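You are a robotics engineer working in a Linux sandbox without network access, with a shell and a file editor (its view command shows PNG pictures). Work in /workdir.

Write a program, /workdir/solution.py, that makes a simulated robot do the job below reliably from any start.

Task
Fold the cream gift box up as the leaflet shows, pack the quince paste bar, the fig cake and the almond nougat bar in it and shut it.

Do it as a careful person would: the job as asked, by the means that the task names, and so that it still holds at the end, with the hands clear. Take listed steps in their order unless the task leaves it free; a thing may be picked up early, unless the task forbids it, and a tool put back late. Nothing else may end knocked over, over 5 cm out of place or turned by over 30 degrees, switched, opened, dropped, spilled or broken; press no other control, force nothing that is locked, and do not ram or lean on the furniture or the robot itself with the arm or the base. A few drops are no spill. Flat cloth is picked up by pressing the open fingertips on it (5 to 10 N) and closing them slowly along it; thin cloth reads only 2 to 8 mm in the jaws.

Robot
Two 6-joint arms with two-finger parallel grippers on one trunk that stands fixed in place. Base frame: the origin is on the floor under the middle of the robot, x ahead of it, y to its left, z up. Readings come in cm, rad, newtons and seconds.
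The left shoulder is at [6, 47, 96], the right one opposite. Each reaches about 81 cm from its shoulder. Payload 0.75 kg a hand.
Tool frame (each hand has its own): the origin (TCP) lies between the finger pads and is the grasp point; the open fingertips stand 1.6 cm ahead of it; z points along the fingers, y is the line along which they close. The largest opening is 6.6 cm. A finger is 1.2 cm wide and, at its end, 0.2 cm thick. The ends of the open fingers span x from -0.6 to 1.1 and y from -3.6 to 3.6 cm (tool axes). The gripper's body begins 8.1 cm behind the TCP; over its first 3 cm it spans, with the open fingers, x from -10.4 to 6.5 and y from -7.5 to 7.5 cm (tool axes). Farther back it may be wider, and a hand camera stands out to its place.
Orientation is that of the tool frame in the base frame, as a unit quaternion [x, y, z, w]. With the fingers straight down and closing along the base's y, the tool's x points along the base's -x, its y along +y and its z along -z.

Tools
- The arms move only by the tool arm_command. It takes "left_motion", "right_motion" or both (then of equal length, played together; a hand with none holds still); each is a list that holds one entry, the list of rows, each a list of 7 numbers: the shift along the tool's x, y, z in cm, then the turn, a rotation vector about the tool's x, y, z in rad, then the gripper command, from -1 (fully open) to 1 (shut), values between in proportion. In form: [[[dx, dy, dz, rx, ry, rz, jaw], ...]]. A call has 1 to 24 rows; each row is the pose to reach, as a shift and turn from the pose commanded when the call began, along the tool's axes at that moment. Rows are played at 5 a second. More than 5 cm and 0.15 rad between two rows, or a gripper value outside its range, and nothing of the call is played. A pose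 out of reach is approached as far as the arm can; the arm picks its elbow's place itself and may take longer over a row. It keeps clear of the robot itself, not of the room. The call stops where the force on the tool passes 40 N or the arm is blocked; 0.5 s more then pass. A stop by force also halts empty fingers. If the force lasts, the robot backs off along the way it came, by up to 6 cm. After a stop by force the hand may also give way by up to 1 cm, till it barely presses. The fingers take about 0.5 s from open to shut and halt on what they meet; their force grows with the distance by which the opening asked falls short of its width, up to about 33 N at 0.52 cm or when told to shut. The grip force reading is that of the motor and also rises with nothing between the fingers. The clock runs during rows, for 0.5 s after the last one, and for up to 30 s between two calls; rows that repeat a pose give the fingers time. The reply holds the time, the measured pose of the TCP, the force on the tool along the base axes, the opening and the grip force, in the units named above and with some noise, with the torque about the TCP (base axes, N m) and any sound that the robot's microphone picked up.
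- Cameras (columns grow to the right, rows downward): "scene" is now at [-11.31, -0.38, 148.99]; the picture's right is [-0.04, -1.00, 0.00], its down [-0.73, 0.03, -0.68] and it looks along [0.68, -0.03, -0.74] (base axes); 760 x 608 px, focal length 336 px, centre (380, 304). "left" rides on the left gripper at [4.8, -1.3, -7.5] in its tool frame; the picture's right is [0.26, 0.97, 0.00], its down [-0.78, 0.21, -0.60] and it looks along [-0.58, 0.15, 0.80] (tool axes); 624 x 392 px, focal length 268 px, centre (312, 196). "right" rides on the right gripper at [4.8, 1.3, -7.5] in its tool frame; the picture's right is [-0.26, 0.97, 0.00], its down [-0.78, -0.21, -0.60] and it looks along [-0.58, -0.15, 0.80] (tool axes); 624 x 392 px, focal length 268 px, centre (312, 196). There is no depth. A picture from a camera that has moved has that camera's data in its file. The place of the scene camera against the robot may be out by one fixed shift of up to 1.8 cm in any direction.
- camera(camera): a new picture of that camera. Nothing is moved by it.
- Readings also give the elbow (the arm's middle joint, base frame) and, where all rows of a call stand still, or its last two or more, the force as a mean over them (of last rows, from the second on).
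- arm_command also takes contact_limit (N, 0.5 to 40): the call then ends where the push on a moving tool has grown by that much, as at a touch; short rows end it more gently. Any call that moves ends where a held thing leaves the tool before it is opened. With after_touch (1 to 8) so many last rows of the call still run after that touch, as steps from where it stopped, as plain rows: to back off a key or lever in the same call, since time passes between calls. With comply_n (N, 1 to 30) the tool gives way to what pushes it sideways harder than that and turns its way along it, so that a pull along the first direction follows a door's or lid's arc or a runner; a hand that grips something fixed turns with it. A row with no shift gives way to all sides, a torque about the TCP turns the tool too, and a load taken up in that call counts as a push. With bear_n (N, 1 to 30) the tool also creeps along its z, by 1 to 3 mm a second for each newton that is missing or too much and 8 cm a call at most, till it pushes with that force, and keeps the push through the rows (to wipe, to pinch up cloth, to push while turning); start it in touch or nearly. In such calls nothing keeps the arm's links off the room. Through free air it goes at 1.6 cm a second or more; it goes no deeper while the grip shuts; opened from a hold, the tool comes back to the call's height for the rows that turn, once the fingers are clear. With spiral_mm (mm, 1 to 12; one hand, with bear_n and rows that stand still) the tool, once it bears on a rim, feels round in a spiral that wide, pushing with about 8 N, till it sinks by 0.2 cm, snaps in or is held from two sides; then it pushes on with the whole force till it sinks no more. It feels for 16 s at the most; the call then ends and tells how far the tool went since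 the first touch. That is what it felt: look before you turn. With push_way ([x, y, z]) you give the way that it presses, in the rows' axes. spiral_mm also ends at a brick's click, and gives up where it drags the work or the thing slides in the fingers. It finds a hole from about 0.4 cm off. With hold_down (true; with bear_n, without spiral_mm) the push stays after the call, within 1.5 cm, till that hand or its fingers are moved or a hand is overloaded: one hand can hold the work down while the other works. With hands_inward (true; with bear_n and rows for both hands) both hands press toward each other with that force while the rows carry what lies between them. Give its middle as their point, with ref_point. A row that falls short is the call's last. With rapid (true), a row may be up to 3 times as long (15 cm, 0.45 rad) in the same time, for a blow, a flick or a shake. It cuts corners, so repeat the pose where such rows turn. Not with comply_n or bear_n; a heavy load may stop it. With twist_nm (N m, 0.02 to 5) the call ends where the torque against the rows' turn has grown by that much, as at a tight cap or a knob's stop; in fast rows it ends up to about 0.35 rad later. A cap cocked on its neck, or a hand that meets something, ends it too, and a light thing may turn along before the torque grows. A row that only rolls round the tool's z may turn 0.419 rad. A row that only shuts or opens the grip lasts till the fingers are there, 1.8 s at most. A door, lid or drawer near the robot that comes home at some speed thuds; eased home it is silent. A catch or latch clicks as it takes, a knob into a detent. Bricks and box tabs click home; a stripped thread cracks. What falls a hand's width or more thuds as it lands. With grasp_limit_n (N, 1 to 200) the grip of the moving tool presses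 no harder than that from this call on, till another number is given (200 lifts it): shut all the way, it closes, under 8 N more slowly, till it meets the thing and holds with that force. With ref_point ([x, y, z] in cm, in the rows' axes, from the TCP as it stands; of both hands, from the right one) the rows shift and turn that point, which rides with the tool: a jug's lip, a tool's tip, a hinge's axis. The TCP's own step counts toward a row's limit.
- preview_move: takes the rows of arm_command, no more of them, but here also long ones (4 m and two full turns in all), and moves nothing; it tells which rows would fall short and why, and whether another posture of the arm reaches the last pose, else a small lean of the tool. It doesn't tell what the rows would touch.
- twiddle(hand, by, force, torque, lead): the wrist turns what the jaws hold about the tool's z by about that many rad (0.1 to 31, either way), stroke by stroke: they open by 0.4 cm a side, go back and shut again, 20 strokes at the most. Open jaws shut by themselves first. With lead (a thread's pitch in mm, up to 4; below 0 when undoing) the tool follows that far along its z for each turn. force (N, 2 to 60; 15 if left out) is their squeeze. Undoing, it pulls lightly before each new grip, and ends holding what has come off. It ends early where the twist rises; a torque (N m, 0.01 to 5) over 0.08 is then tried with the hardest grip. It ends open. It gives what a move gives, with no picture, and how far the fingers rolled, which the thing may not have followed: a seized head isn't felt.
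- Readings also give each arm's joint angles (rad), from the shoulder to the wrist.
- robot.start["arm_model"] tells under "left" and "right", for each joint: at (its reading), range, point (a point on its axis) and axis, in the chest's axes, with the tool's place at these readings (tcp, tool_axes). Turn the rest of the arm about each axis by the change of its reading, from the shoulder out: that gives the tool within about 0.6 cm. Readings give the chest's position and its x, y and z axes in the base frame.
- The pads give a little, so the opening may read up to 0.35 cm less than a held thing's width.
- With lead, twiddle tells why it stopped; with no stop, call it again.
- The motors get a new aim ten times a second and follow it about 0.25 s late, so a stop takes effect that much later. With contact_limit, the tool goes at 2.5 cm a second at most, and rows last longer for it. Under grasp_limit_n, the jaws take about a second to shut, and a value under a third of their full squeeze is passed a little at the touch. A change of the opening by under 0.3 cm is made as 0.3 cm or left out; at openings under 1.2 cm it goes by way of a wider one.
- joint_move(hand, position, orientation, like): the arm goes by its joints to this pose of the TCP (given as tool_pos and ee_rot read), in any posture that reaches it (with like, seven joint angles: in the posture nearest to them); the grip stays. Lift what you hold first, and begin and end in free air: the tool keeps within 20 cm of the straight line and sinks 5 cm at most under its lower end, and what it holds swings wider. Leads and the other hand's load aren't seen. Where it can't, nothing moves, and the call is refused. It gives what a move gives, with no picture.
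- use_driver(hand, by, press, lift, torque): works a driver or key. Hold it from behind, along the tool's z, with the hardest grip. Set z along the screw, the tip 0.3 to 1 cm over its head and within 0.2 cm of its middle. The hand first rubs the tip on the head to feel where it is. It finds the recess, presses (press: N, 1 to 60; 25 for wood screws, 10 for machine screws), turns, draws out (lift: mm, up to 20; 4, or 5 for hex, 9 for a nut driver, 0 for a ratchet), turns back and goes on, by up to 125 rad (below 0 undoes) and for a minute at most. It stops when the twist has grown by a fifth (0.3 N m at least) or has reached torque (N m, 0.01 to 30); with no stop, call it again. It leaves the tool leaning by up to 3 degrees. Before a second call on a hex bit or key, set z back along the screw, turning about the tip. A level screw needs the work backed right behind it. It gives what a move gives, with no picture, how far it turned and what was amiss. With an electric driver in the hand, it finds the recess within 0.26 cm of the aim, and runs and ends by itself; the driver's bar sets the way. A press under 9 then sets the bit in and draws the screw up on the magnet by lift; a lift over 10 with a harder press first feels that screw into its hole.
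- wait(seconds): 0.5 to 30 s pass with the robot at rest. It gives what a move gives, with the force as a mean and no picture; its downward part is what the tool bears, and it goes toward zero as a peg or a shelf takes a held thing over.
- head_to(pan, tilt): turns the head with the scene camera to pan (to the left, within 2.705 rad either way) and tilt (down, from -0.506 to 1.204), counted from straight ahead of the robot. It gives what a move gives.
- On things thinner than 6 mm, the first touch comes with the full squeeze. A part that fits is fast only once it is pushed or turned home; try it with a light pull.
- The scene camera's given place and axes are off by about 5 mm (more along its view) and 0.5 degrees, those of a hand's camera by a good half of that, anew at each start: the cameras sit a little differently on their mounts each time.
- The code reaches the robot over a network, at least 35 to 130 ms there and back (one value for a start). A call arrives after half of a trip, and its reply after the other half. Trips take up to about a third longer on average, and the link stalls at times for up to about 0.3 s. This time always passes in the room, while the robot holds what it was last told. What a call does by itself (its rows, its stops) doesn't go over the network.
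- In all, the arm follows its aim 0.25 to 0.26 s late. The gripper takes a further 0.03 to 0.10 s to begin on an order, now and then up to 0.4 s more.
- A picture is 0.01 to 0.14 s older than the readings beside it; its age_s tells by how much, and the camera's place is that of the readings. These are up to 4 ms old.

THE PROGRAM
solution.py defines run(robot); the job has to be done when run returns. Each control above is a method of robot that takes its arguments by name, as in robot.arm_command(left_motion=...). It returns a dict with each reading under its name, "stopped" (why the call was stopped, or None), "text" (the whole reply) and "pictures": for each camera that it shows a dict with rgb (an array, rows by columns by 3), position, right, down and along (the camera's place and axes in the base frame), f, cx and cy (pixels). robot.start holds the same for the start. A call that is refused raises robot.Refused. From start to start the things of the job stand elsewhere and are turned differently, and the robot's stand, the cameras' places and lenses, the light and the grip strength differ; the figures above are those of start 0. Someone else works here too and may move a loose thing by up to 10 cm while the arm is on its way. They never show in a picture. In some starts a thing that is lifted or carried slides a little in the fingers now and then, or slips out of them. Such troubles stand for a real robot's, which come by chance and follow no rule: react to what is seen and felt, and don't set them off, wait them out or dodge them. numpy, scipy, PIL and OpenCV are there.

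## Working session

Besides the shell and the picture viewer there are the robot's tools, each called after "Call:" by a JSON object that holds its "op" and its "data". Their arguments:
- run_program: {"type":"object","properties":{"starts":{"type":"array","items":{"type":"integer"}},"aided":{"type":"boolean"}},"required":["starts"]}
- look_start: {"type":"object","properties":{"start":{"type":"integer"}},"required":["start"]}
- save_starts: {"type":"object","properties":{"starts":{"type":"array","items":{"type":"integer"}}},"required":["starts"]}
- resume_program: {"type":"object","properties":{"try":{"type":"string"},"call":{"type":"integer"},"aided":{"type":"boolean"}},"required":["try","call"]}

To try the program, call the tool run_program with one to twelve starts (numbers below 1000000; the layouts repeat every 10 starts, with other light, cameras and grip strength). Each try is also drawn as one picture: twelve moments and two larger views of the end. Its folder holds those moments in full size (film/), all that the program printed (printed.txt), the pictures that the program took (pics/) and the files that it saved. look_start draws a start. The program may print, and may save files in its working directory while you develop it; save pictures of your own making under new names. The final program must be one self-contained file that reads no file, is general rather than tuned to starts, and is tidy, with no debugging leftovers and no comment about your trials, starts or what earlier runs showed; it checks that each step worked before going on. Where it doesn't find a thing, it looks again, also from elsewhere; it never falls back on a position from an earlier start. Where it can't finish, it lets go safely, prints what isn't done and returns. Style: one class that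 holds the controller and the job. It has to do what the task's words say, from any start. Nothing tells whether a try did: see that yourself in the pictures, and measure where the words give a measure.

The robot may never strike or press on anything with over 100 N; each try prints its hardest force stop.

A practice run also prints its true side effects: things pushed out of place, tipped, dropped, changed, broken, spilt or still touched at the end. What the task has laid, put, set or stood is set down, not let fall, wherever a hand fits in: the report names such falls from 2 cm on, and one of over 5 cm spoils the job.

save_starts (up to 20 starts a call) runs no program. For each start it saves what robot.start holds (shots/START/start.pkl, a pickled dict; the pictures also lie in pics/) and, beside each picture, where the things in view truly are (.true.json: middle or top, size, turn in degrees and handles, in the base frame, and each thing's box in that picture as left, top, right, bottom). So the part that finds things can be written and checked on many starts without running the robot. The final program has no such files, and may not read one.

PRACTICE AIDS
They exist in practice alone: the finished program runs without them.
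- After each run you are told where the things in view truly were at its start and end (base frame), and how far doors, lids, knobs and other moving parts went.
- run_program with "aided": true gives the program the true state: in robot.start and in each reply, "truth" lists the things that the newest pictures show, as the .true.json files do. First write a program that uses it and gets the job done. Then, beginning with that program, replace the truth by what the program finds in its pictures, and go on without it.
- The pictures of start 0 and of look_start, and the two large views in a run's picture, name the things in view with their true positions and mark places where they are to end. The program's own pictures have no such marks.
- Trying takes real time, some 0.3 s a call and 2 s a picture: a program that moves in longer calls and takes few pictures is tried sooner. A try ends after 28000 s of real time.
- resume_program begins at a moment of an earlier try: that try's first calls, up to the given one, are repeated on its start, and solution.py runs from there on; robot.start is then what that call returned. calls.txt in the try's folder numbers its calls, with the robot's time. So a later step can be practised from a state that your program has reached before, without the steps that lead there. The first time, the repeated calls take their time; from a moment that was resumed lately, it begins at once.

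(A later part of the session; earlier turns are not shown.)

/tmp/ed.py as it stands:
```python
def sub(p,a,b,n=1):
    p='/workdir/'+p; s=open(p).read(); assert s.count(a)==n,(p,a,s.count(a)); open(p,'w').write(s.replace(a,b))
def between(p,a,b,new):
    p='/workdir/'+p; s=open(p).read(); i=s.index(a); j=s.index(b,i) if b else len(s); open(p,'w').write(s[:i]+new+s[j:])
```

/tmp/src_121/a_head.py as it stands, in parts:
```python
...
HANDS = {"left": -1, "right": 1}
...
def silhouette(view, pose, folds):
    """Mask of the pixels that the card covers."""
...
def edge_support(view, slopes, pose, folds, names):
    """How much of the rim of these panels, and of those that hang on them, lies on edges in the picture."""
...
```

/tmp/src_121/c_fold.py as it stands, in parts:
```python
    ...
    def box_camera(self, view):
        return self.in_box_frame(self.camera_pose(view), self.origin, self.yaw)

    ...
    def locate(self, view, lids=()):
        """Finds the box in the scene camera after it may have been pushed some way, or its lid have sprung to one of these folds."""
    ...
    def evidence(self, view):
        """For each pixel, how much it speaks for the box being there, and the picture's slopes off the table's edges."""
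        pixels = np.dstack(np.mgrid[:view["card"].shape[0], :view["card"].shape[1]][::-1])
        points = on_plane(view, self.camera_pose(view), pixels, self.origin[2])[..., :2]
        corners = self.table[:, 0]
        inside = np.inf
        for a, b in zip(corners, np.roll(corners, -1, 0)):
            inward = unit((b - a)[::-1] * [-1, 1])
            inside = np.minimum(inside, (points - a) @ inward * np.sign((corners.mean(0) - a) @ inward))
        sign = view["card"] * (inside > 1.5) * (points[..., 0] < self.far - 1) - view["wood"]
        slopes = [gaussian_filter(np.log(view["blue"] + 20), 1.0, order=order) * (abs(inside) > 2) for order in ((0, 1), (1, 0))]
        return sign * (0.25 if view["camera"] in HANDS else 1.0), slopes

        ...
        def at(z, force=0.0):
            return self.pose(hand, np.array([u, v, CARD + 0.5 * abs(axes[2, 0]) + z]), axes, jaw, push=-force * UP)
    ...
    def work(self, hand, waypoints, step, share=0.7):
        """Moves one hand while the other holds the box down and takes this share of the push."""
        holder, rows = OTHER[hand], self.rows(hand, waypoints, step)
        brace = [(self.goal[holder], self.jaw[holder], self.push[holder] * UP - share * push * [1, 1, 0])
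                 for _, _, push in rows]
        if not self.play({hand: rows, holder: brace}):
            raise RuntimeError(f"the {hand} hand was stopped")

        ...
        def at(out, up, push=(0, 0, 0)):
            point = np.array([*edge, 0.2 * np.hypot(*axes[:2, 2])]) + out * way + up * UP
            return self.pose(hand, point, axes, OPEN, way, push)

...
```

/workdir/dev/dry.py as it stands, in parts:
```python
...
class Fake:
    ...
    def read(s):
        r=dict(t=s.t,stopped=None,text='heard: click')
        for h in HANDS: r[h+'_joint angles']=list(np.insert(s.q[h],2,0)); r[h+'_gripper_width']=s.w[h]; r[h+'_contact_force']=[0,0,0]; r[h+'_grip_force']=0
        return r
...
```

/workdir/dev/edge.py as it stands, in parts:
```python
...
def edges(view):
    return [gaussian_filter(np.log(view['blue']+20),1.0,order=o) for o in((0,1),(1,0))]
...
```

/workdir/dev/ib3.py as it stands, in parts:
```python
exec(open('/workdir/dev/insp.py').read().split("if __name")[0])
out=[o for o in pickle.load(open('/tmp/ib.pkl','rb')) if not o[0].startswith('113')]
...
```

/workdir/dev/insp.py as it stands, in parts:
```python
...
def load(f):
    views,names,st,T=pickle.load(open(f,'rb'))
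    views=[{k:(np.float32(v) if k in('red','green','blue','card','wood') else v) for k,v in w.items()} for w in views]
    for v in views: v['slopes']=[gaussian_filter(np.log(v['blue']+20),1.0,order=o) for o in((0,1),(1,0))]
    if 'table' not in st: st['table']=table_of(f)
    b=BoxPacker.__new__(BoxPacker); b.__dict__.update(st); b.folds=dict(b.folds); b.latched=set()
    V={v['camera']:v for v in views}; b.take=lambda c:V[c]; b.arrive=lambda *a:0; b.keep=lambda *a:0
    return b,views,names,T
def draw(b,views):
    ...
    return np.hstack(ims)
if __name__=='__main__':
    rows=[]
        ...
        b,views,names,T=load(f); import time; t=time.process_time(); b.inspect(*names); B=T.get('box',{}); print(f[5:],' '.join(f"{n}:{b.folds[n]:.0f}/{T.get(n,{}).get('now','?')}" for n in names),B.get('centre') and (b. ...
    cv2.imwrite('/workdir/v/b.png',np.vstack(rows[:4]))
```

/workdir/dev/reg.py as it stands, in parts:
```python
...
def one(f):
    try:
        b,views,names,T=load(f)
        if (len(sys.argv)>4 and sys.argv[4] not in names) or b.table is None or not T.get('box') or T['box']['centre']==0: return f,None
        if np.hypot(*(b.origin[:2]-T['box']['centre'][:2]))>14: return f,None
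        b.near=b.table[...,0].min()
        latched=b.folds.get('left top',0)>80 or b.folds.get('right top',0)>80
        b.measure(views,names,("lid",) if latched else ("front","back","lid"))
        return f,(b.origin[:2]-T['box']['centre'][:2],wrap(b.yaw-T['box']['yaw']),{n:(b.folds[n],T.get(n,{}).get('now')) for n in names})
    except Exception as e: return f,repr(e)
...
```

```bash
cd /workdir && cat > dev/i4.py <<'E'
import sys
exec(open('/workdir/dev/insp.py').read().split("if __name__")[0])
b,views,names,T=load(sys.argv[1]); name=sys.argv[2]
print(b.table[:,0].round().tolist(), b.origin, {k:round(v) for k,v in b.folds.items()})
b.locate(views[0]); poses=[b.box_camera(v) for v in views]; signs=[b.evidence(v) for v in views]
for f in range(0,91,12):
    folds={**b.folds,name:f}
    print(f,[int((silhouette(v,p,folds)*s).sum()) for v,p,(s,sl) in zip(views,poses,signs)],[round(6*edge_support(v,sl,p,folds,[name])) for v,p,(s,sl) in zip(views,poses,signs)])
top=draw(b,views)
for v,(s,sl) in zip(views,signs):
    v['red']=(s<0)*255.; v['green']=(s>0)*255.; v['blue']=0*s
cv2.imwrite('/workdir/v/b.png',np.vstack([top,draw(b,views)]))
E
python3 dev/i4.py runs/122_start90/insp_262.pkl "left front ear"
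```

```text
[[94.0, 47.0], [29.0, 47.0], [27.0, -19.0], [27.0, -31.0], [30.0, -47.0], [94.0, -47.0]] [37.11 -0.04 74.09] {'front': 74, 'right front ear': 12, 'back': 86, 'lid': 4, 'left back ear': 75, 'right back ear': -32, 'left front ear': 75}
0 [10589, 9574, 9599] [130, 126, 116]
12 [10589, 9440, 9614] [87, 99, 104]
24 [10589, 9347, 9609] [52, 78, 132]
36 [10589, 9339, 9603] [63, 68, 162]
48 [10589, 9339, 9602] [95, 97, 190]
60 [10589, 9339, 9605] [174, 123, 185]
72 [10589, 9339, 9612] [204, 198, 167]
84 [10589, 9339, 9608] [160, 126, 163]
```

View /workdir/v/b.png

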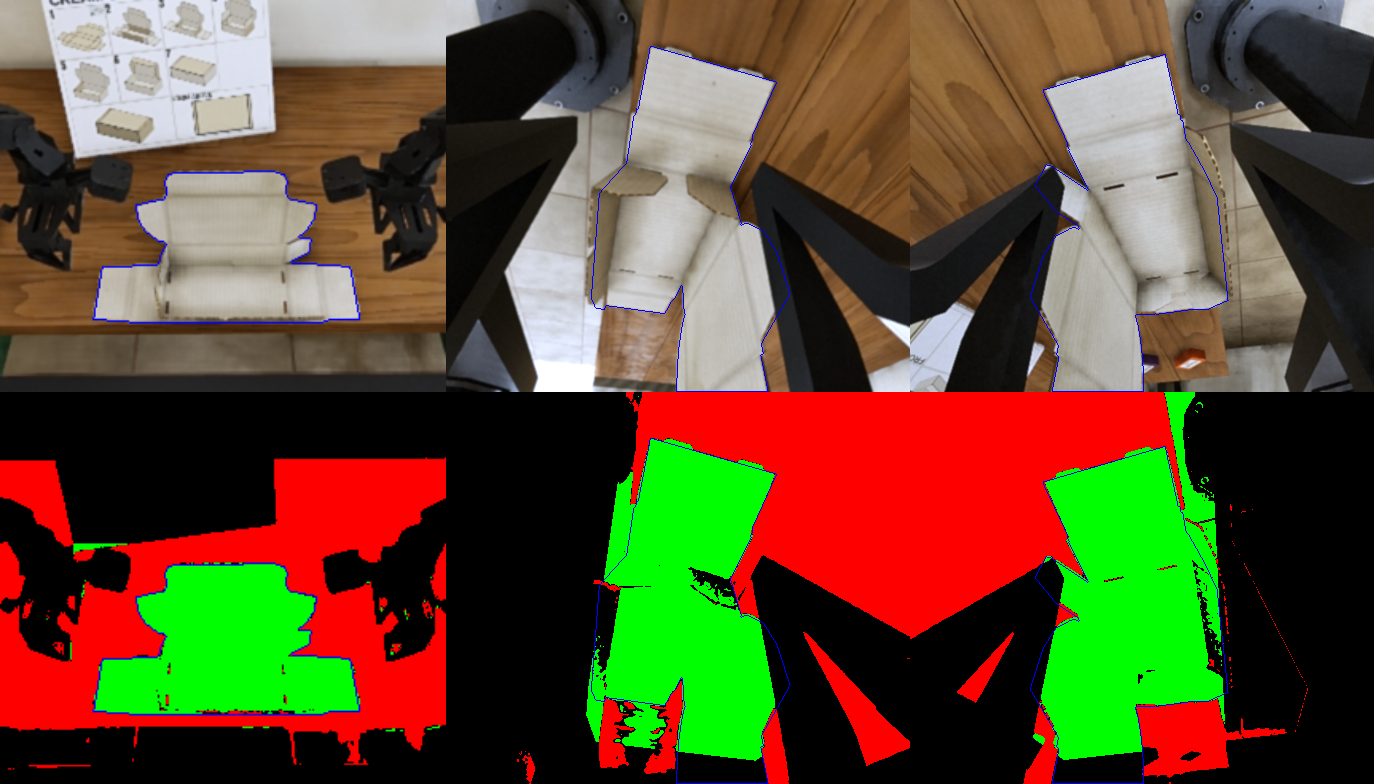

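```bash
cd /workdir && python3 - <<'E'
exec(open('/tmp/ed.py').read())
sub('src/c_fold.py','''        sign = view["card"] * (inside > 1.5) * (points[..., 0] < self.far - 1) - view["wood"]
''','''        margin, weight = (4.0, 0.25) if view["camera"] in HANDS else (1.5, 1.0)
        sign = view["card"] * (inside > margin) * (points[..., 0] < self.far - 1) - view["wood"]
''')
sub('src/c_fold.py','''        return sign * (0.25 if view["camera"] in HANDS else 1.0), slopes''','''        return weight * sign, slopes''')
sub('src/c_fold.py','''        """For each pixel, how much it speaks for the box being there, and the picture's slopes off the table's edges."""''','''        """For each pixel, how much it speaks for the box being there, and the picture's slopes off the table's edges.

        The room's floor is as pale as the card, so only what lies well within the table counts for the box.
        """''')
s=open('dev/reg.py').read()
s=s.replace("if (len(sys.argv)>4 and sys.argv[4] not in names) or b.table is None or","if b.table is None or (len(sys.argv)>4 and not eval(sys.argv[4])) or")
open('dev/reg.py','w').write(s)
E
cat > dev/regcmp.py <<'E'
import pickle,numpy as np,sys,collections
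A,B=(pickle.load(open(f,'rb')) for f in sys.argv[1:3])
fs=[f for f in A if isinstance(A[f],tuple) and isinstance(B.get(f),tuple)]
print(len(fs))
E=collections.defaultdict(list)
for f in fs:
    for n,(a,t) in A[f][2].items():
        b=B[f][2][n][0]
        if t is not None: E[n].append((a-t,b-t))
        if abs(a-b)>6 or t is not None and abs(b-t)>10: print(f[14:],n,round(a),round(b),t)
for n,e in E.items(): print(n,len(e),np.abs(e).mean(0).round(1),np.abs(e).max(0).round(1))
E
C='b.origin[0]-b.table[...,0].min()<14'
(timeout 1500 python3 dev/reg.py /tmp/src_121 /tmp/reg_old.pkl 81 "$C"; timeout 1500 python3 dev/reg.py /workdir/src /tmp/reg_new.pkl 81 "$C"; python3 dev/regcmp.py /tmp/reg_old.pkl /tmp/reg_new.pkl) 2>&1 | tail -50
```

```text
557
557
122
081_start10/insp_172.pkl front 61 61 83.1
081_start15/insp_450.pkl left inner 95 95 68.3
081_start15/insp_458.pkl left inner 94 94 68.3
083_start20/insp_298.pkl left front ear 52 38 55.4
083_start20/insp_323.pkl left front ear 78 67 76.7
083_start20/insp_348.pkl right front ear -2 80 78.9
083_start20/insp_439.pkl left inner 85 85 67.4
083_start20/insp_531.pkl left inner 90 90 72.2
083_start20/insp_590.pkl left inner 95 95 75.2
083_start28/insp_362.pkl left outer 95 95 47.4
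083_start28/insp_368.pkl left outer 25 25 43.5
083_start28/insp_368.pkl left inner 105 104 -8.4
083_start28/insp_375.pkl left inner 82 82 -8.4
084_start30/insp_181.pkl front 59 72 71.2
084_start30/insp_252.pkl front 60 71 None
084_start30/insp_276.pkl left front ear 79 71 78.6
111_start70/insp_537.pkl tuck 70 70 47.0
112_start70/insp_537.pkl tuck 44 74 None
122_start90/insp_238.pkl front 74 82 None
122_start90/insp_262.pkl left front ear 1 79 77.0
122_start90/insp_286.pkl left front ear -1 75 82.1
122_start90/insp_310.pkl left front ear -2 75 83.5
122_start90/insp_334.pkl left front ear -1 78 85.5
front 32 [3.  2.8] [22.3 22.3]
left front ear 19 [18.9  4.6] [86.9 17.7]
left back ear 14 [1.2 1.2] [2.7 2.7]
left outer 19 [5. 5.] [47.3 47.3]
left inner 12 [27.3 27.2] [113.1 112.8]
right front ear 3 [30.1  3.4] [81.   6.9]
right outer 5 [1.1 1.1] [2.2 2.2]
right back ear 2 [2.7 2.7] [3.2 3.2]
lid 9 [2.6 2.6] [3.6 3.6]
tuck 8 [6.3 6.3] [23. 23.]
```

```bash
cd /workdir && wc -l src/*.py && awk 'length>140 {print FILENAME": "FNR": "length}' src/*.py && grep -n "at((17, 0, 0), 2.0)" -A3 -B3 src/c_fold.py && cat dev/final.py
```

```text
  404 src/a_head.py
  447 src/b_core.py
  426 src/c_fold.py
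  180 src/d_pack.py
  158 src/e_shut.py
   75 src/f_job.py
  110 src/z_dev.py
 1800 total
src/c_fold.py: 341: 150
src/e_shut.py: 90: 146
src/z_dev.py: 7: 151
src/z_dev.py: 12: 200
src/z_dev.py: 19: 181
src/z_dev.py: 34: 159
src/z_dev.py: 53: 346
src/z_dev.py: 57: 240
src/z_dev.py: 69: 319
src/z_dev.py: 79: 311
src/z_dev.py: 93: 202
src/z_dev.py: 95: 324
src/z_dev.py: 99: 230
src/z_dev.py: 102: 176
338-            self.work(hand, [at((14, 0, 0), 4.0), at((32, 0, 0), 4.0)] + [at((outer, 46, 25), 1.9) for outer in range(45, 91, 15)], 1.0)
339-            self.note(f"upright {self.tipbox(hand)}", *names)
340-        else:
341:            self.work(hand, [at((17, 0, 0), 2.0), at((32, 0, 0), 2.0)] + [at((outer, 5, 5), 2.9 - outer / 53, 3) for outer in range(45, 91, 15)], 1.5)
342-            self.note(f"upright {self.tipbox(hand)}", *names)
343-            self.follow(hand, [at((90, top, 8 + top / 3), 1.2, 11, top / 6) for top in (8, 16, 26, 36, 46)], gain=4.0)
344-        self.work(hand, [(None, None, None, -10 * UP)], 0.3)
# builds the final solution.py from src/ without the development hooks
import glob,re,ast
src=''.join(open(p).read() for p in sorted(glob.glob('/workdir/src/[a-y]_*.py')))
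out=[]
for l in src.split('\n'):
    if re.match(r'\s*self\.(note|mark|keep|report)\(',l) or re.match(r'\s*self\.bare =',l): continue
    if re.match(r'\s*names = \[f"\{hand\} \{part\}"',l): continue
    out.append(l)
s='\n'.join(out).rstrip()+'\n\n\ndef run(robot):\n    BoxPacker(robot).do_job()\n'
s=s.replace('"""\n\n        def ','"""\n        def ')
compile(s,'solution.py','exec'); open('/workdir/solution.py','w').write(s)
```

```bash
cd /workdir && sed -n 86,94p src/e_shut.py && python3 - <<'E'
exec(open('/tmp/ed.py').read())
sub('src/c_fold.py','''            self.work(hand, [at((17, 0, 0), 2.0), at((32, 0, 0), 2.0)] + [at((outer, 5, 5), 2.9 - outer / 53, 3) for outer in range(45, 91, 15)], 1.5)
''','''            rising = [at((outer, 5, 5), 2.9 - outer / 53, 3) for outer in range(45, 91, 15)]
            self.work(hand, [at((17, 0, 0), 2.0), at((32, 0, 0), 2.0)] + rising, 1.5)
''')
E
python3 dev/final.py && python3 dev/lint.py | grep -v "unused local"; grep -n "self.note\|self.log\|open(\|pickle\|truth" solution.py; awk 'length>140 {print FNR": "length}' solution.py; wc -l solution.py
```

```text
        self.fold_wing("left")
        lids = range(0, 46, 3)
        self.move_both({"left": [self.on_wing("left", lid, AJAR) for lid in lids],
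                        "right": [self.on_tuck("right", lid, self.tuck_rest, force=12 - lid / 4) for lid in lids]})
        self.note("half %.2f lag %.2f %.2f" % (self.width("left"), self.lag("left"), self.lag("right")), "lid", "tuck", "left wing", "right wing")
        blocked = self.lag("right") > 1.6
        self.let_go_lid("right")
        self.note("right out", "lid", "left wing", "right wing", "tuck")
        if blocked:
unused globals ['rim_samples', 'run']
unused methods ['__init__', 'do_job']
undefined attrs []
unread attrs []
dups []
long lines 41
1636 solution.py
```

```bash
cd /workdir && sed -n 1,420p solution.py
```

```text
"""Folds a roll-end gift box from its flat blank, packs three sweets in it and shuts it.

Lengths are in cm, angles in degrees (joint angles in rad), forces in N. The box frame has its
origin on the table under the middle of the box's floor, u to the right, v to the lid, z up.
"""
import itertools
from contextlib import suppress
from functools import partial

import cv2
import numpy as np
from scipy.ndimage import gaussian_filter, map_coordinates
from scipy.optimize import least_squares
from scipy.spatial.transform import Rotation

HANDS = {"left": -1, "right": 1}
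OTHER = {"left": "right", "right": "left"}
UP = np.array([0.0, 0.0, 1.0])


def unit(v):
    return np.asarray(v, float) / np.linalg.norm(v)


def wrap(angle, period=360.0):
    return (angle + period / 2) % period - period / 2


def cosd(angle):
    return np.cos(np.radians(angle))


def sind(angle):
    return np.sin(np.radians(angle))


def rx(angle):
    c, s = cosd(angle), sind(angle)
    return np.array([[1, 0, 0], [0, c, -s], [0, s, c]])


def ry(angle):
    c, s = cosd(angle), sind(angle)
    return np.array([[c, 0, s], [0, 1, 0], [-s, 0, c]])


def rz(angle):
    c, s = cosd(angle), sind(angle)
    return np.array([[c, -s, 0], [s, c, 0], [0, 0, 1]])


def from_rotvec(v):
    return cv2.Rodrigues(np.array(v, float))[0]


def to_rotvec(matrix):
    return Rotation.from_matrix(matrix).as_rotvec()


# ---------------------------------------------------------------------------------------- arms

SHOULDER = np.array([6.0, -47.0, 96.0])
MIRROR = np.diag([1.0, -1.0, 1.0])
FINGERS_DOWN = np.diag([-1.0, 1.0, -1.0])
FLANGE = np.array([[0.0, 0, 1], [0, 1, 0], [-1, 0, 0]])
TIP = np.array([0.36, 0.0, 1.6])  # midway between the fingertips, in the tool frame
OPEN = 6.6
HAND_CORNERS = np.array([(x, y, z) for x, reach, z in ((-10.4, 2.3, -9.5), (-2.8, 7.5, -8.1), (2.5, 7.5, -8.1), (6.5, 2.4, -7.2))
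                         for y in (-reach, reach)])
JOINT_LAG = np.array([0.002, 0.0135, 0.007, 0.003, 0.003, 0.003])  # friction over stiffness
JOINT_SAG = np.array([0.0, 0.013, -0.006, 0.0, 0.005, 0.0])
JOINT_STIFFNESS = np.array([85.0, 280.0, 270.0, 45.0, 100.0, 15.0])  # N m / rad


def lean(azimuth, elevation, roll=0.0):
    """Tool axes with the wrist in this direction from the fingertips; at roll 0 the jaws are level."""
    return rz(azimuth + 180) @ ry(elevation - 90) @ FINGERS_DOWN @ rz(roll)


def forward(hand, q):
    """Fingertip point and tool axes at these joint angles."""
    a = np.degrees(q)
    upper = rz(a[0]) @ ry(a[1])
    fore = upper @ ry(a[2] - 90)
    axes = fore @ rx(a[3]) @ ry(a[4]) @ rx(a[5]) @ FLANGE
    tip = SHOULDER + upper @ [6, 0, 30] + fore @ [30, 0, 0] + axes @ (TIP + [0, 0, 20])
    return (MIRROR @ tip, MIRROR @ axes @ MIRROR) if hand == "left" else (tip, axes)


def inverse(hand, tip, axes):
    """Joint angles for this fingertip point and these tool axes; a RuntimeError if the arm cannot take them."""
    if hand == "left":
        tip, axes = MIRROR @ tip, MIRROR @ axes @ MIRROR
    wrist = tip - axes @ (TIP + [0, 0, 20]) - SHOULDER
    upper, fore, crook = np.hypot(6, 30), 30.0, np.arctan2(6, 30)
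    if np.linalg.norm(wrist) > 59.9:
        raise RuntimeError(f"the {hand} arm is too short")
    bend = np.arccos((wrist @ wrist - upper ** 2 - fore ** 2) / (2 * upper * fore))
    waist = np.arctan2(wrist[1], wrist[0])
    shoulder = (np.arctan2(np.hypot(*wrist[:2]), wrist[2]) - crook
                - np.arctan2(fore * np.sin(bend), upper + fore * np.cos(bend)))
    local = (rz(np.degrees(waist)) @ ry(np.degrees(shoulder + bend + crook) - 90)).T @ axes
    pitch = np.arccos(np.clip(local[0, 2], -1, 1))
    twist = np.arctan2(local[1, 2], -local[2, 2])
    jaws = (rx(np.degrees(twist)) @ ry(np.degrees(pitch))).T @ local[:, 1]
    roll = np.arctan2(jaws[2], jaws[1])
    if shoulder > 1.17 or not 0.1 < pitch < 2.12 or max(abs(twist), abs(roll)) > 2.95:
        raise RuntimeError(f"a joint of the {hand} arm is at its limit")
    return np.array([waist, shoulder, bend + crook, twist, pitch, roll])


def easy_postures(hand, way, rise):
    """Joint angles for coming down by rise, passing through these (tip, axes) and rising again.

    None where that takes the arm near a limit or makes its wrist flip.
    """
    way = [(way[0][0] + rise * UP, way[0][1]), *way, (way[-1][0] + rise * UP, way[-1][1])]
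    try:
        q = np.array([[inverse(hand, tip + [dx, 0, 0], axes) for tip, axes in way] for dx in (-0.4, 0.6)])
    except RuntimeError:
        return None
    easy = abs(np.diff(q[..., 3:], axis=1)).max() < 1.0 and abs(q[..., 5]).max() < 2.8
    return q[0] if easy and q[..., 1].max() < 1.12 and q[..., 4].min() > 0.25 else None


def command_row(start, end, jaw):
    """The row of an arm command that leads from one (tip, axes) to another."""
    shift = start[1].T @ (end[0] - end[1] @ TIP - start[0]) + TIP
    return np.r_[shift, to_rotvec(start[1].T @ end[1]), np.clip(1 - 2 * jaw / OPEN, -1, 1)].tolist()


def within_row(hand, start, end):
    """The joint angles as far from start toward end as one row may go."""
    row = command_row(forward(hand, start), forward(hand, end), 0.0)
    return start + (end - start) / max(1.0, np.linalg.norm(row[:3]) / 4.8, np.linalg.norm(row[3:6]) / 0.143)


def levers(hand, q):
    """For each joint, how the fingertip point moves per radian."""
    tip = forward(hand, q)[0]
    return np.array([forward(hand, q + 1e-5 * e)[0] - tip for e in np.eye(6)]) / 1e-5


# ----------------------------------------------------------------------------------------- box

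CARD = 0.3
HALF_DEPTH = 5.75
LID_HINGE = np.array([0.0, 5.8, 5.43])
FRONT = np.array([0.0, -1.0, 0.0])


def both_halves(points):
    return points + [(-u, v) for u, v in points[::-1]]


def make_panels():
    """Each panel's parent, a point on its crease, the way outward from it, and its flat outline."""
    panels = {
        "floor": (None, (0, 0), (1, 0), both_halves([(10.33, -5.75), (10.33, 5.75)])),
        "front": ("floor", (0, -5.75), (0, -1), both_halves([(9.98, -11.05), (9.98, -5.75)])),
        "back": ("floor", (0, 5.75), (0, 1), both_halves([(9.98, 5.75), (9.98, 11.03)])),
        "lid": ("back", (0, 11.03), (0, 1), both_halves([(9.2, 11.03), (9.2, 22.2)])),
        "tuck": ("lid", (0, 22.2), (0, 1), both_halves([(8.85, 22.2), (8.85, 25.2), (8.3, 26.4), (7.0, 26.95)])),
    }
    ear = [(9.98, 5.95), (15.0, 5.95), (15.5, 6.2), (15.5, 9.3), (12.8, 10.7), (9.98, 10.95)]
    for hand, side in HANDS.items():
        for name, parent, outline in (
                ("front ear", "front", [(u, -v) for u, v in ear]),
                ("back ear", "back", ear),
                ("outer", "floor", [(10.33, -5.75), (15.64, -5.75), (15.64, 5.75), (10.33, 5.75)]),
                ("top", f"{hand} outer", [(15.64, -5.6), (16.3, -5.6), (16.3, 5.6), (15.64, 5.6)]),
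                ("inner", f"{hand} top", [(16.3, -5.45), (21.6, -5.3), (21.6, 5.3), (16.3, 5.45)]),
                ("wing", "lid", [(9.2, 11.1), (11.2, 12.2), (13.0, 14.6), (13.8, 17.2), (13.8, 20.3), (9.2, 21.6)])):
            panels[f"{hand} {name}"] = (parent, (side * outline[0][0], 0), (side, 0),
                                        [(side * u, v) for u, v in outline])
    return {name: (parent, np.array([*point, CARD / 2]), np.array([*way, 0.0]),
                   np.array([(u, v, CARD / 2) for u, v in outline]))
            for name, (parent, point, way, outline) in panels.items()}


PANELS = make_panels()


def panel_frames(folds):
    """For each panel, the turn and shift that take its flat points to where these folds put them."""
    frames = {None: (np.eye(3), np.zeros(3))}
    for name, (parent, point, way, _) in PANELS.items():
        turn, shift = frames[parent]
        fold = from_rotvec(np.array([way[1], -way[0], 0]) * np.radians(folds.get(name, 0.0)))
        frames[name] = (turn @ fold, shift + turn @ (point - fold @ point))
    return frames


def rim_samples(outline, spacing=0.4):
    """Points along a convex outline, with the edge's direction and its outward normal at each."""
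    rows = []
    for a, b in zip(outline, np.roll(outline, -1, 0)):
        count = int(np.linalg.norm(b - a) / spacing)
        normal = np.cross(unit(b - a), UP)
        normal *= np.sign(normal @ (a - outline.mean(0)))
        rows += [(a + (b - a) * (k + 0.5) / count, unit(b - a), normal) for k in range(count)]
    return np.array(rows)


RIMS = {name: rim_samples(panel[3]) for name, panel in PANELS.items()}
RIM_OWNER = np.concatenate([np.full(len(rim), k) for k, rim in enumerate(RIMS.values())])
RIM = np.concatenate(list(RIMS.values()))


def folded(folds, points, owners):
    """Flat points of the blank, each on the panel with that number, after folding."""
    frames = panel_frames(folds)
    turns = np.array([frames[name][0] for name in PANELS])
    shifts = np.array([frames[name][1] for name in PANELS])
    return np.einsum("nij,nj->ni", turns[owners], points) + shifts[owners]


# ------------------------------------------------------------------------------------ pictures

# outlines of the two fingertips as the right hand's camera sees them, in the tool frame
FINGER_OUTLINES = np.array([[(0.6, 4.15, 1.62), (0.88, 3.3, 1.62), (-0.16, 3.3, 1.62), (-1.21, 3.68, 1.62)],
                            [(0.6, -4.37, 1.62), (0.88, -3.3, 1.62), (-0.16, -3.3, 1.62), (-1.3, -4.04, 1.62)]])


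def project(view, pose, points):
    """Pixels of these points for a camera at this pose (position, axes); nan behind the camera."""
    d = (points - pose[0]) @ pose[1]
    depth = np.where(d[..., 2:] > 1.0, d[..., 2:], np.nan)
    return view["centre"] + view["f"] * d[..., :2] / depth


def on_plane(view, pose, pixels, height):
    """The points at this height that these pixels show; far away for pixels above the horizon."""
    rays = (pixels - view["centre"]) / view["f"] @ pose[1][:, :2].T + pose[1][:, 2]
    return pose[0] + rays * (height - pose[0][2]) / np.minimum(rays[..., 2:], -1e-3)


def sample(image, pixels):
    pixels = np.nan_to_num(pixels, nan=-9.0)
    return map_coordinates(image, [pixels[..., 1], pixels[..., 0]], order=1, cval=0.0)


def silhouette(view, pose, folds):
    """Mask of the pixels that the card covers."""
    mask = np.zeros(view["blue"].shape, np.uint8)
    frames = panel_frames(folds)
    for name, panel in PANELS.items():
        turn, shift = frames[name]
        corners = np.concatenate([panel[3] + CARD / 2 * UP, panel[3] - CARD / 2 * UP]) @ turn.T + shift
        pixels = project(view, pose, corners)
        if np.isfinite(pixels).all():
            cv2.fillConvexPoly(mask, cv2.convexHull(np.int32(pixels * 16)), 1, shift=4)
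    return mask


def match_rim(view, pose, folds, reach):
    """Finds the card's edge against the table within reach pixels of where it is expected.

    Returns the flat points that were found, their panels, their pixels and the edge's normals.
    """
    def seen(points):
        return project(view, pose, folded(folds, points, RIM_OWNER))

    middle = seen(RIM[:, 0])
    normal = (seen(RIM[:, 0] + 0.05 * RIM[:, 1]) - middle)[:, ::-1] * [1, -1]
    normal /= np.linalg.norm(normal, axis=1, keepdims=True) + 1e-9
    normal *= np.sign(((seen(RIM[:, 0] + 0.05 * RIM[:, 2]) - middle) * normal).sum(1))[:, None]
    face = np.sign(((seen(RIM[:, 0] + 0.05 * UP) - middle) * normal).sum(1))
    points = RIM[:, 0] + np.nan_to_num(face)[:, None] * CARD / 2 * UP
    pixels = seen(points)
    covered = silhouette(view, pose, folds).astype(np.float32)
    keep = np.isfinite(pixels + normal).all(1)
    keep &= (sample(covered, pixels + 2 * normal) < 0.3) & (sample(covered, pixels + 4 * normal) < 0.3)
    points, owners, pixels, normal = points[keep], RIM_OWNER[keep], pixels[keep], normal[keep]

    steps = np.arange(-reach - 3, reach + 3.1, 0.5)
    line = pixels[:, None] + normal[:, None] * steps[:, None]
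    blue, card, wood = (sample(view[key], line) for key in ("blue", "card", "wood"))
    drop = (blue[:, 4:-8] - blue[:, 8:-4]) * (card[:, :-12] > 0.5) * (wood[:, 12:] > 0.5)
    best = np.argmax(drop * np.exp(-0.5 * (steps[6:-6] / reach) ** 2), 1).clip(1, drop.shape[1] - 2)
    before, peak, after = (drop[np.arange(len(best)), best + k] for k in (-1, 0, 1))
    offset = steps[6:-6][best] + 0.5 * np.clip(0.5 * (before - after) / np.minimum(before - 2 * peak + after, -1e-3), -1, 1)
    good = peak > 14
    return points[good], owners[good], (pixels + normal * offset[:, None])[good], normal[good]


def edge_support(view, slopes, pose, folds, names):
    """How much of the rim of these panels, and of those that hang on them, lies on edges in the picture."""
    family = set(names)
    for child, panel in PANELS.items():
        family |= {child} if panel[0] in family else set()
    own = np.isin(RIM_OWNER, [k for k, panel in enumerate(PANELS) if panel in family])
    first, second = (project(view, pose, folded(folds, RIM[own, 0] + k * RIM[own, 1], RIM_OWNER[own])) for k in (0, 0.4))
    along = np.nan_to_num(second - first)
    length = np.linalg.norm(along, axis=1)
    normal = along[:, ::-1] * [1, -1] / (length[:, None] + 1e-9)
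    reach = 2 if view["camera"] in HANDS else 1
    right, down = (sample(slope, first[:, None] + normal[:, None] * np.arange(-reach, reach + 1)[:, None])
                   for slope in slopes)
    across = abs(right * normal[:, :1] + down * normal[:, 1:]) - 0.5 * abs(right * normal[:, 1:] - down * normal[:, :1])
    return (across.max(1) / 0.04).clip(0, 1) @ np.minimum(length, 1)


def align(views, state, spread, reaches):
    """Fits the parameters x so that the card's outline lies on its edges in all the views.

    state(x) gives the cameras' poses in the box frame and the folds; spread is how far each
    parameter may well be from zero. Returns x, its covariance and the number of edge points that fit.
    """
    x = np.zeros(len(spread))
    prior = np.diag(1 / np.square(spread))
    information, fitting = prior, 0
    for reach in reaches:
        poses, folds = state(x)
        matches = [match_rim(view, pose, folds, reach) for view, pose in zip(views, poses)]

        def errors(y):
            poses, folds = state(y)
            return np.nan_to_num(np.concatenate([
                ((project(view, pose, folded(folds, points, owners)) - pixels) * normal).sum(1)
                for view, pose, (points, owners, pixels, normal) in zip(views, poses, matches)]))

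        error = errors(x)
        slopes = np.column_stack([(errors(x + 1e-3 * s * e) - error) / (1e-3 * s)
                                  for s, e in zip(spread, np.eye(len(x)))])
        for _ in range(5):
            weight = 0.2 / ((0.2 * reach) ** 2 + error ** 2)
            information = slopes.T @ (slopes * weight[:, None]) + prior
            step = -np.linalg.solve(information, slopes.T @ (weight * error) + prior @ x)
            x, error = x + step, error + slopes @ step
        fitting = int((abs(error) < 1.0).sum())
    return x, np.linalg.inv(information), fitting


def find_finger(view, pixels):
    """How far a fingertip's outline lies in the picture from these pixels."""
    points, normals = [], []
    for a, b in zip(pixels, pixels[1:]):
        normal = unit((b - a)[::-1] * [1, -1])
        normals += [normal * np.sign(normal @ (a - pixels.mean(0)))] * 12
        points += list(a + (b - a) * np.linspace(0.1, 0.9, 12)[:, None])
    points, normals = np.array(points), np.array(normals)
    shift = np.zeros(2)
    for span, step in ((24, 1.0), (1.2, 0.15)):
        grid = shift + np.array(list(itertools.product(np.arange(-span, span + 0.01, step), repeat=2)))
        inside, outside = (sample(view["red"], grid[:, None] + points + k * normals) for k in (-1, 1))
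        dark = sample(view["red"], grid[:, None] + points - 4 * normals) < 70
        shift = grid[np.argmax((np.sqrt((outside - inside).clip(0)) * dark).sum(1))]
    return shift


# ------------------------------------------------------------------------------------- packets

WRAPPERS = {"quince paste bar": (0.585, 0.304, 0.111), "fig cake": (0.385, 0.23, 0.385),
            "almond nougat bar": (0.308, 0.452, 0.24)}  # shares of red, green and blue
PACKET = np.array([7.8, 4.2, 2.1])


def grasp_height(axes):
    """How far over the table the fingertips' middle has to be, so that the lower one keeps off it."""
    return 0.8 + 0.6 * abs(axes[2, 1])


def colours(view, pose, points):
    """The shares of red, green and blue that the view shows at these points, and their brightness."""
    pixels = project(view, pose, points)
    rgb = np.stack([sample(view[key], pixels) for key in ("red", "green", "blue")], -1)
    light = rgb.sum(-1)
    return rgb / (light[..., None] + 1), light


def has_hue(name, shares, light, ground=1 / 3, least=0.3):
    """Which of these colours lie at least so far on the way from the ground's colour to that of the packet's wrapper."""
    tint, wanted = shares - ground, np.array(WRAPPERS[name]) - ground
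    along = tint @ unit(wanted)
    return (light > 60) & (along > least * np.linalg.norm(wanted)) & (along > 0.78 * np.linalg.norm(tint, axis=-1))


def match_packet(view, pose, name, middle, span, cell, yaws, near, far):
    """Looks for a packet's top, a white label in a frame of its wrapper's colour, within span of this point.

    What lies before x = near is left out, and so is the leaflet, which begins at x = far.
    Returns how well it fits, and its x, y and yaw.
    """
    half, reach = int(6 / cell), int((span + 6) / cell)
    x, y = np.mgrid[-reach:reach + 1, -reach:reach + 1] * cell
    shares, light = colours(view, pose, middle + np.dstack([x, y, 0 * x]))
    wrapper, white = (np.clip(1.6 - np.linalg.norm(shares - colour, axis=2) / 0.06, 0, 1) for colour in (WRAPPERS[name], 1 / 3))
    layers = np.float32(np.dstack([wrapper, white * np.clip(light / 200 - 0.7, 0, 1), has_hue(name, shares, light)]))
    layers[(middle[0] + x < near) | (middle[0] + x > np.where(abs(middle[1] + y) < 32, far, 72))] = 0
    x, y = np.mgrid[-half:half + 1, -half:half + 1] * cell
    best = (0.0, None)
    for yaw in yaws:
        along, across = abs(x * cosd(yaw) + y * sind(yaw)), abs(y * cosd(yaw) - x * sind(yaw))
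        top, label = (np.clip(np.minimum(part * PACKET[0] - along, part * PACKET[1] - across) / cell + 0.5, 0, 1)
                      for part in (0.5, 0.35))
        round_it = np.maximum(along - PACKET[0] / 2, across - PACKET[1] / 2) > 1.4
        frame, label, round_it = (mask / mask.sum() for mask in (top - label, label, round_it))
        shape = np.float32(np.dstack([frame + 0.2 * label - round_it, 0.8 * label - 0.6 * frame - 0.2 * round_it,
                                      0.5 * frame - 0.2 * round_it]))
        _, score, _, (column, row) = cv2.minMaxLoc(cv2.matchTemplate(layers, shape, cv2.TM_CCORR))
        if score > best[0]:
            best = (score, np.array([*(middle[:2] + (np.array([row, column]) + half - reach) * cell), yaw]))
    return best


def to_table(view, pose, height, key, cell=0.5):
    """A layer of the view as a map of the plane at this height: rows along x, columns along y."""
    x, y = np.meshgrid(np.arange(*MAP_X, cell), np.arange(*MAP_Y, cell), indexing="ij")
    return sample(view[key], project(view, pose, np.stack([x, y, np.full_like(x, height)], -1)))


MAP_X, MAP_Y = (-10.0, 95.0), (-70.0, 70.0)
PRESS_POINTS = [np.array([side * u, v, CARD]) for side in (-1, 1) for u, v in (
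    (19, 0), (13, 0), (12.7, -8.3), (12.7, 8.3), (11.3, 18), (6, 24.5), (7, -8.4), (7, 13), (7, 0))]
BLANK_MIDDLE = np.array([0.0, 6.0, 0.0])
HOLD_FORCE = 17.0
AJAR = 1.5  # jaws that hold a wing to the lid without pressing it flat, which would set it too far in
FOLD_RANGES = {"front": (0.0, 79), "back": (0.0, 91), "ear": (-36.0, 91)}  # where a crease may rest with the sides open
SLOTS = (-5.4, 0.0, 5.4)  # u of the packets in the box
```

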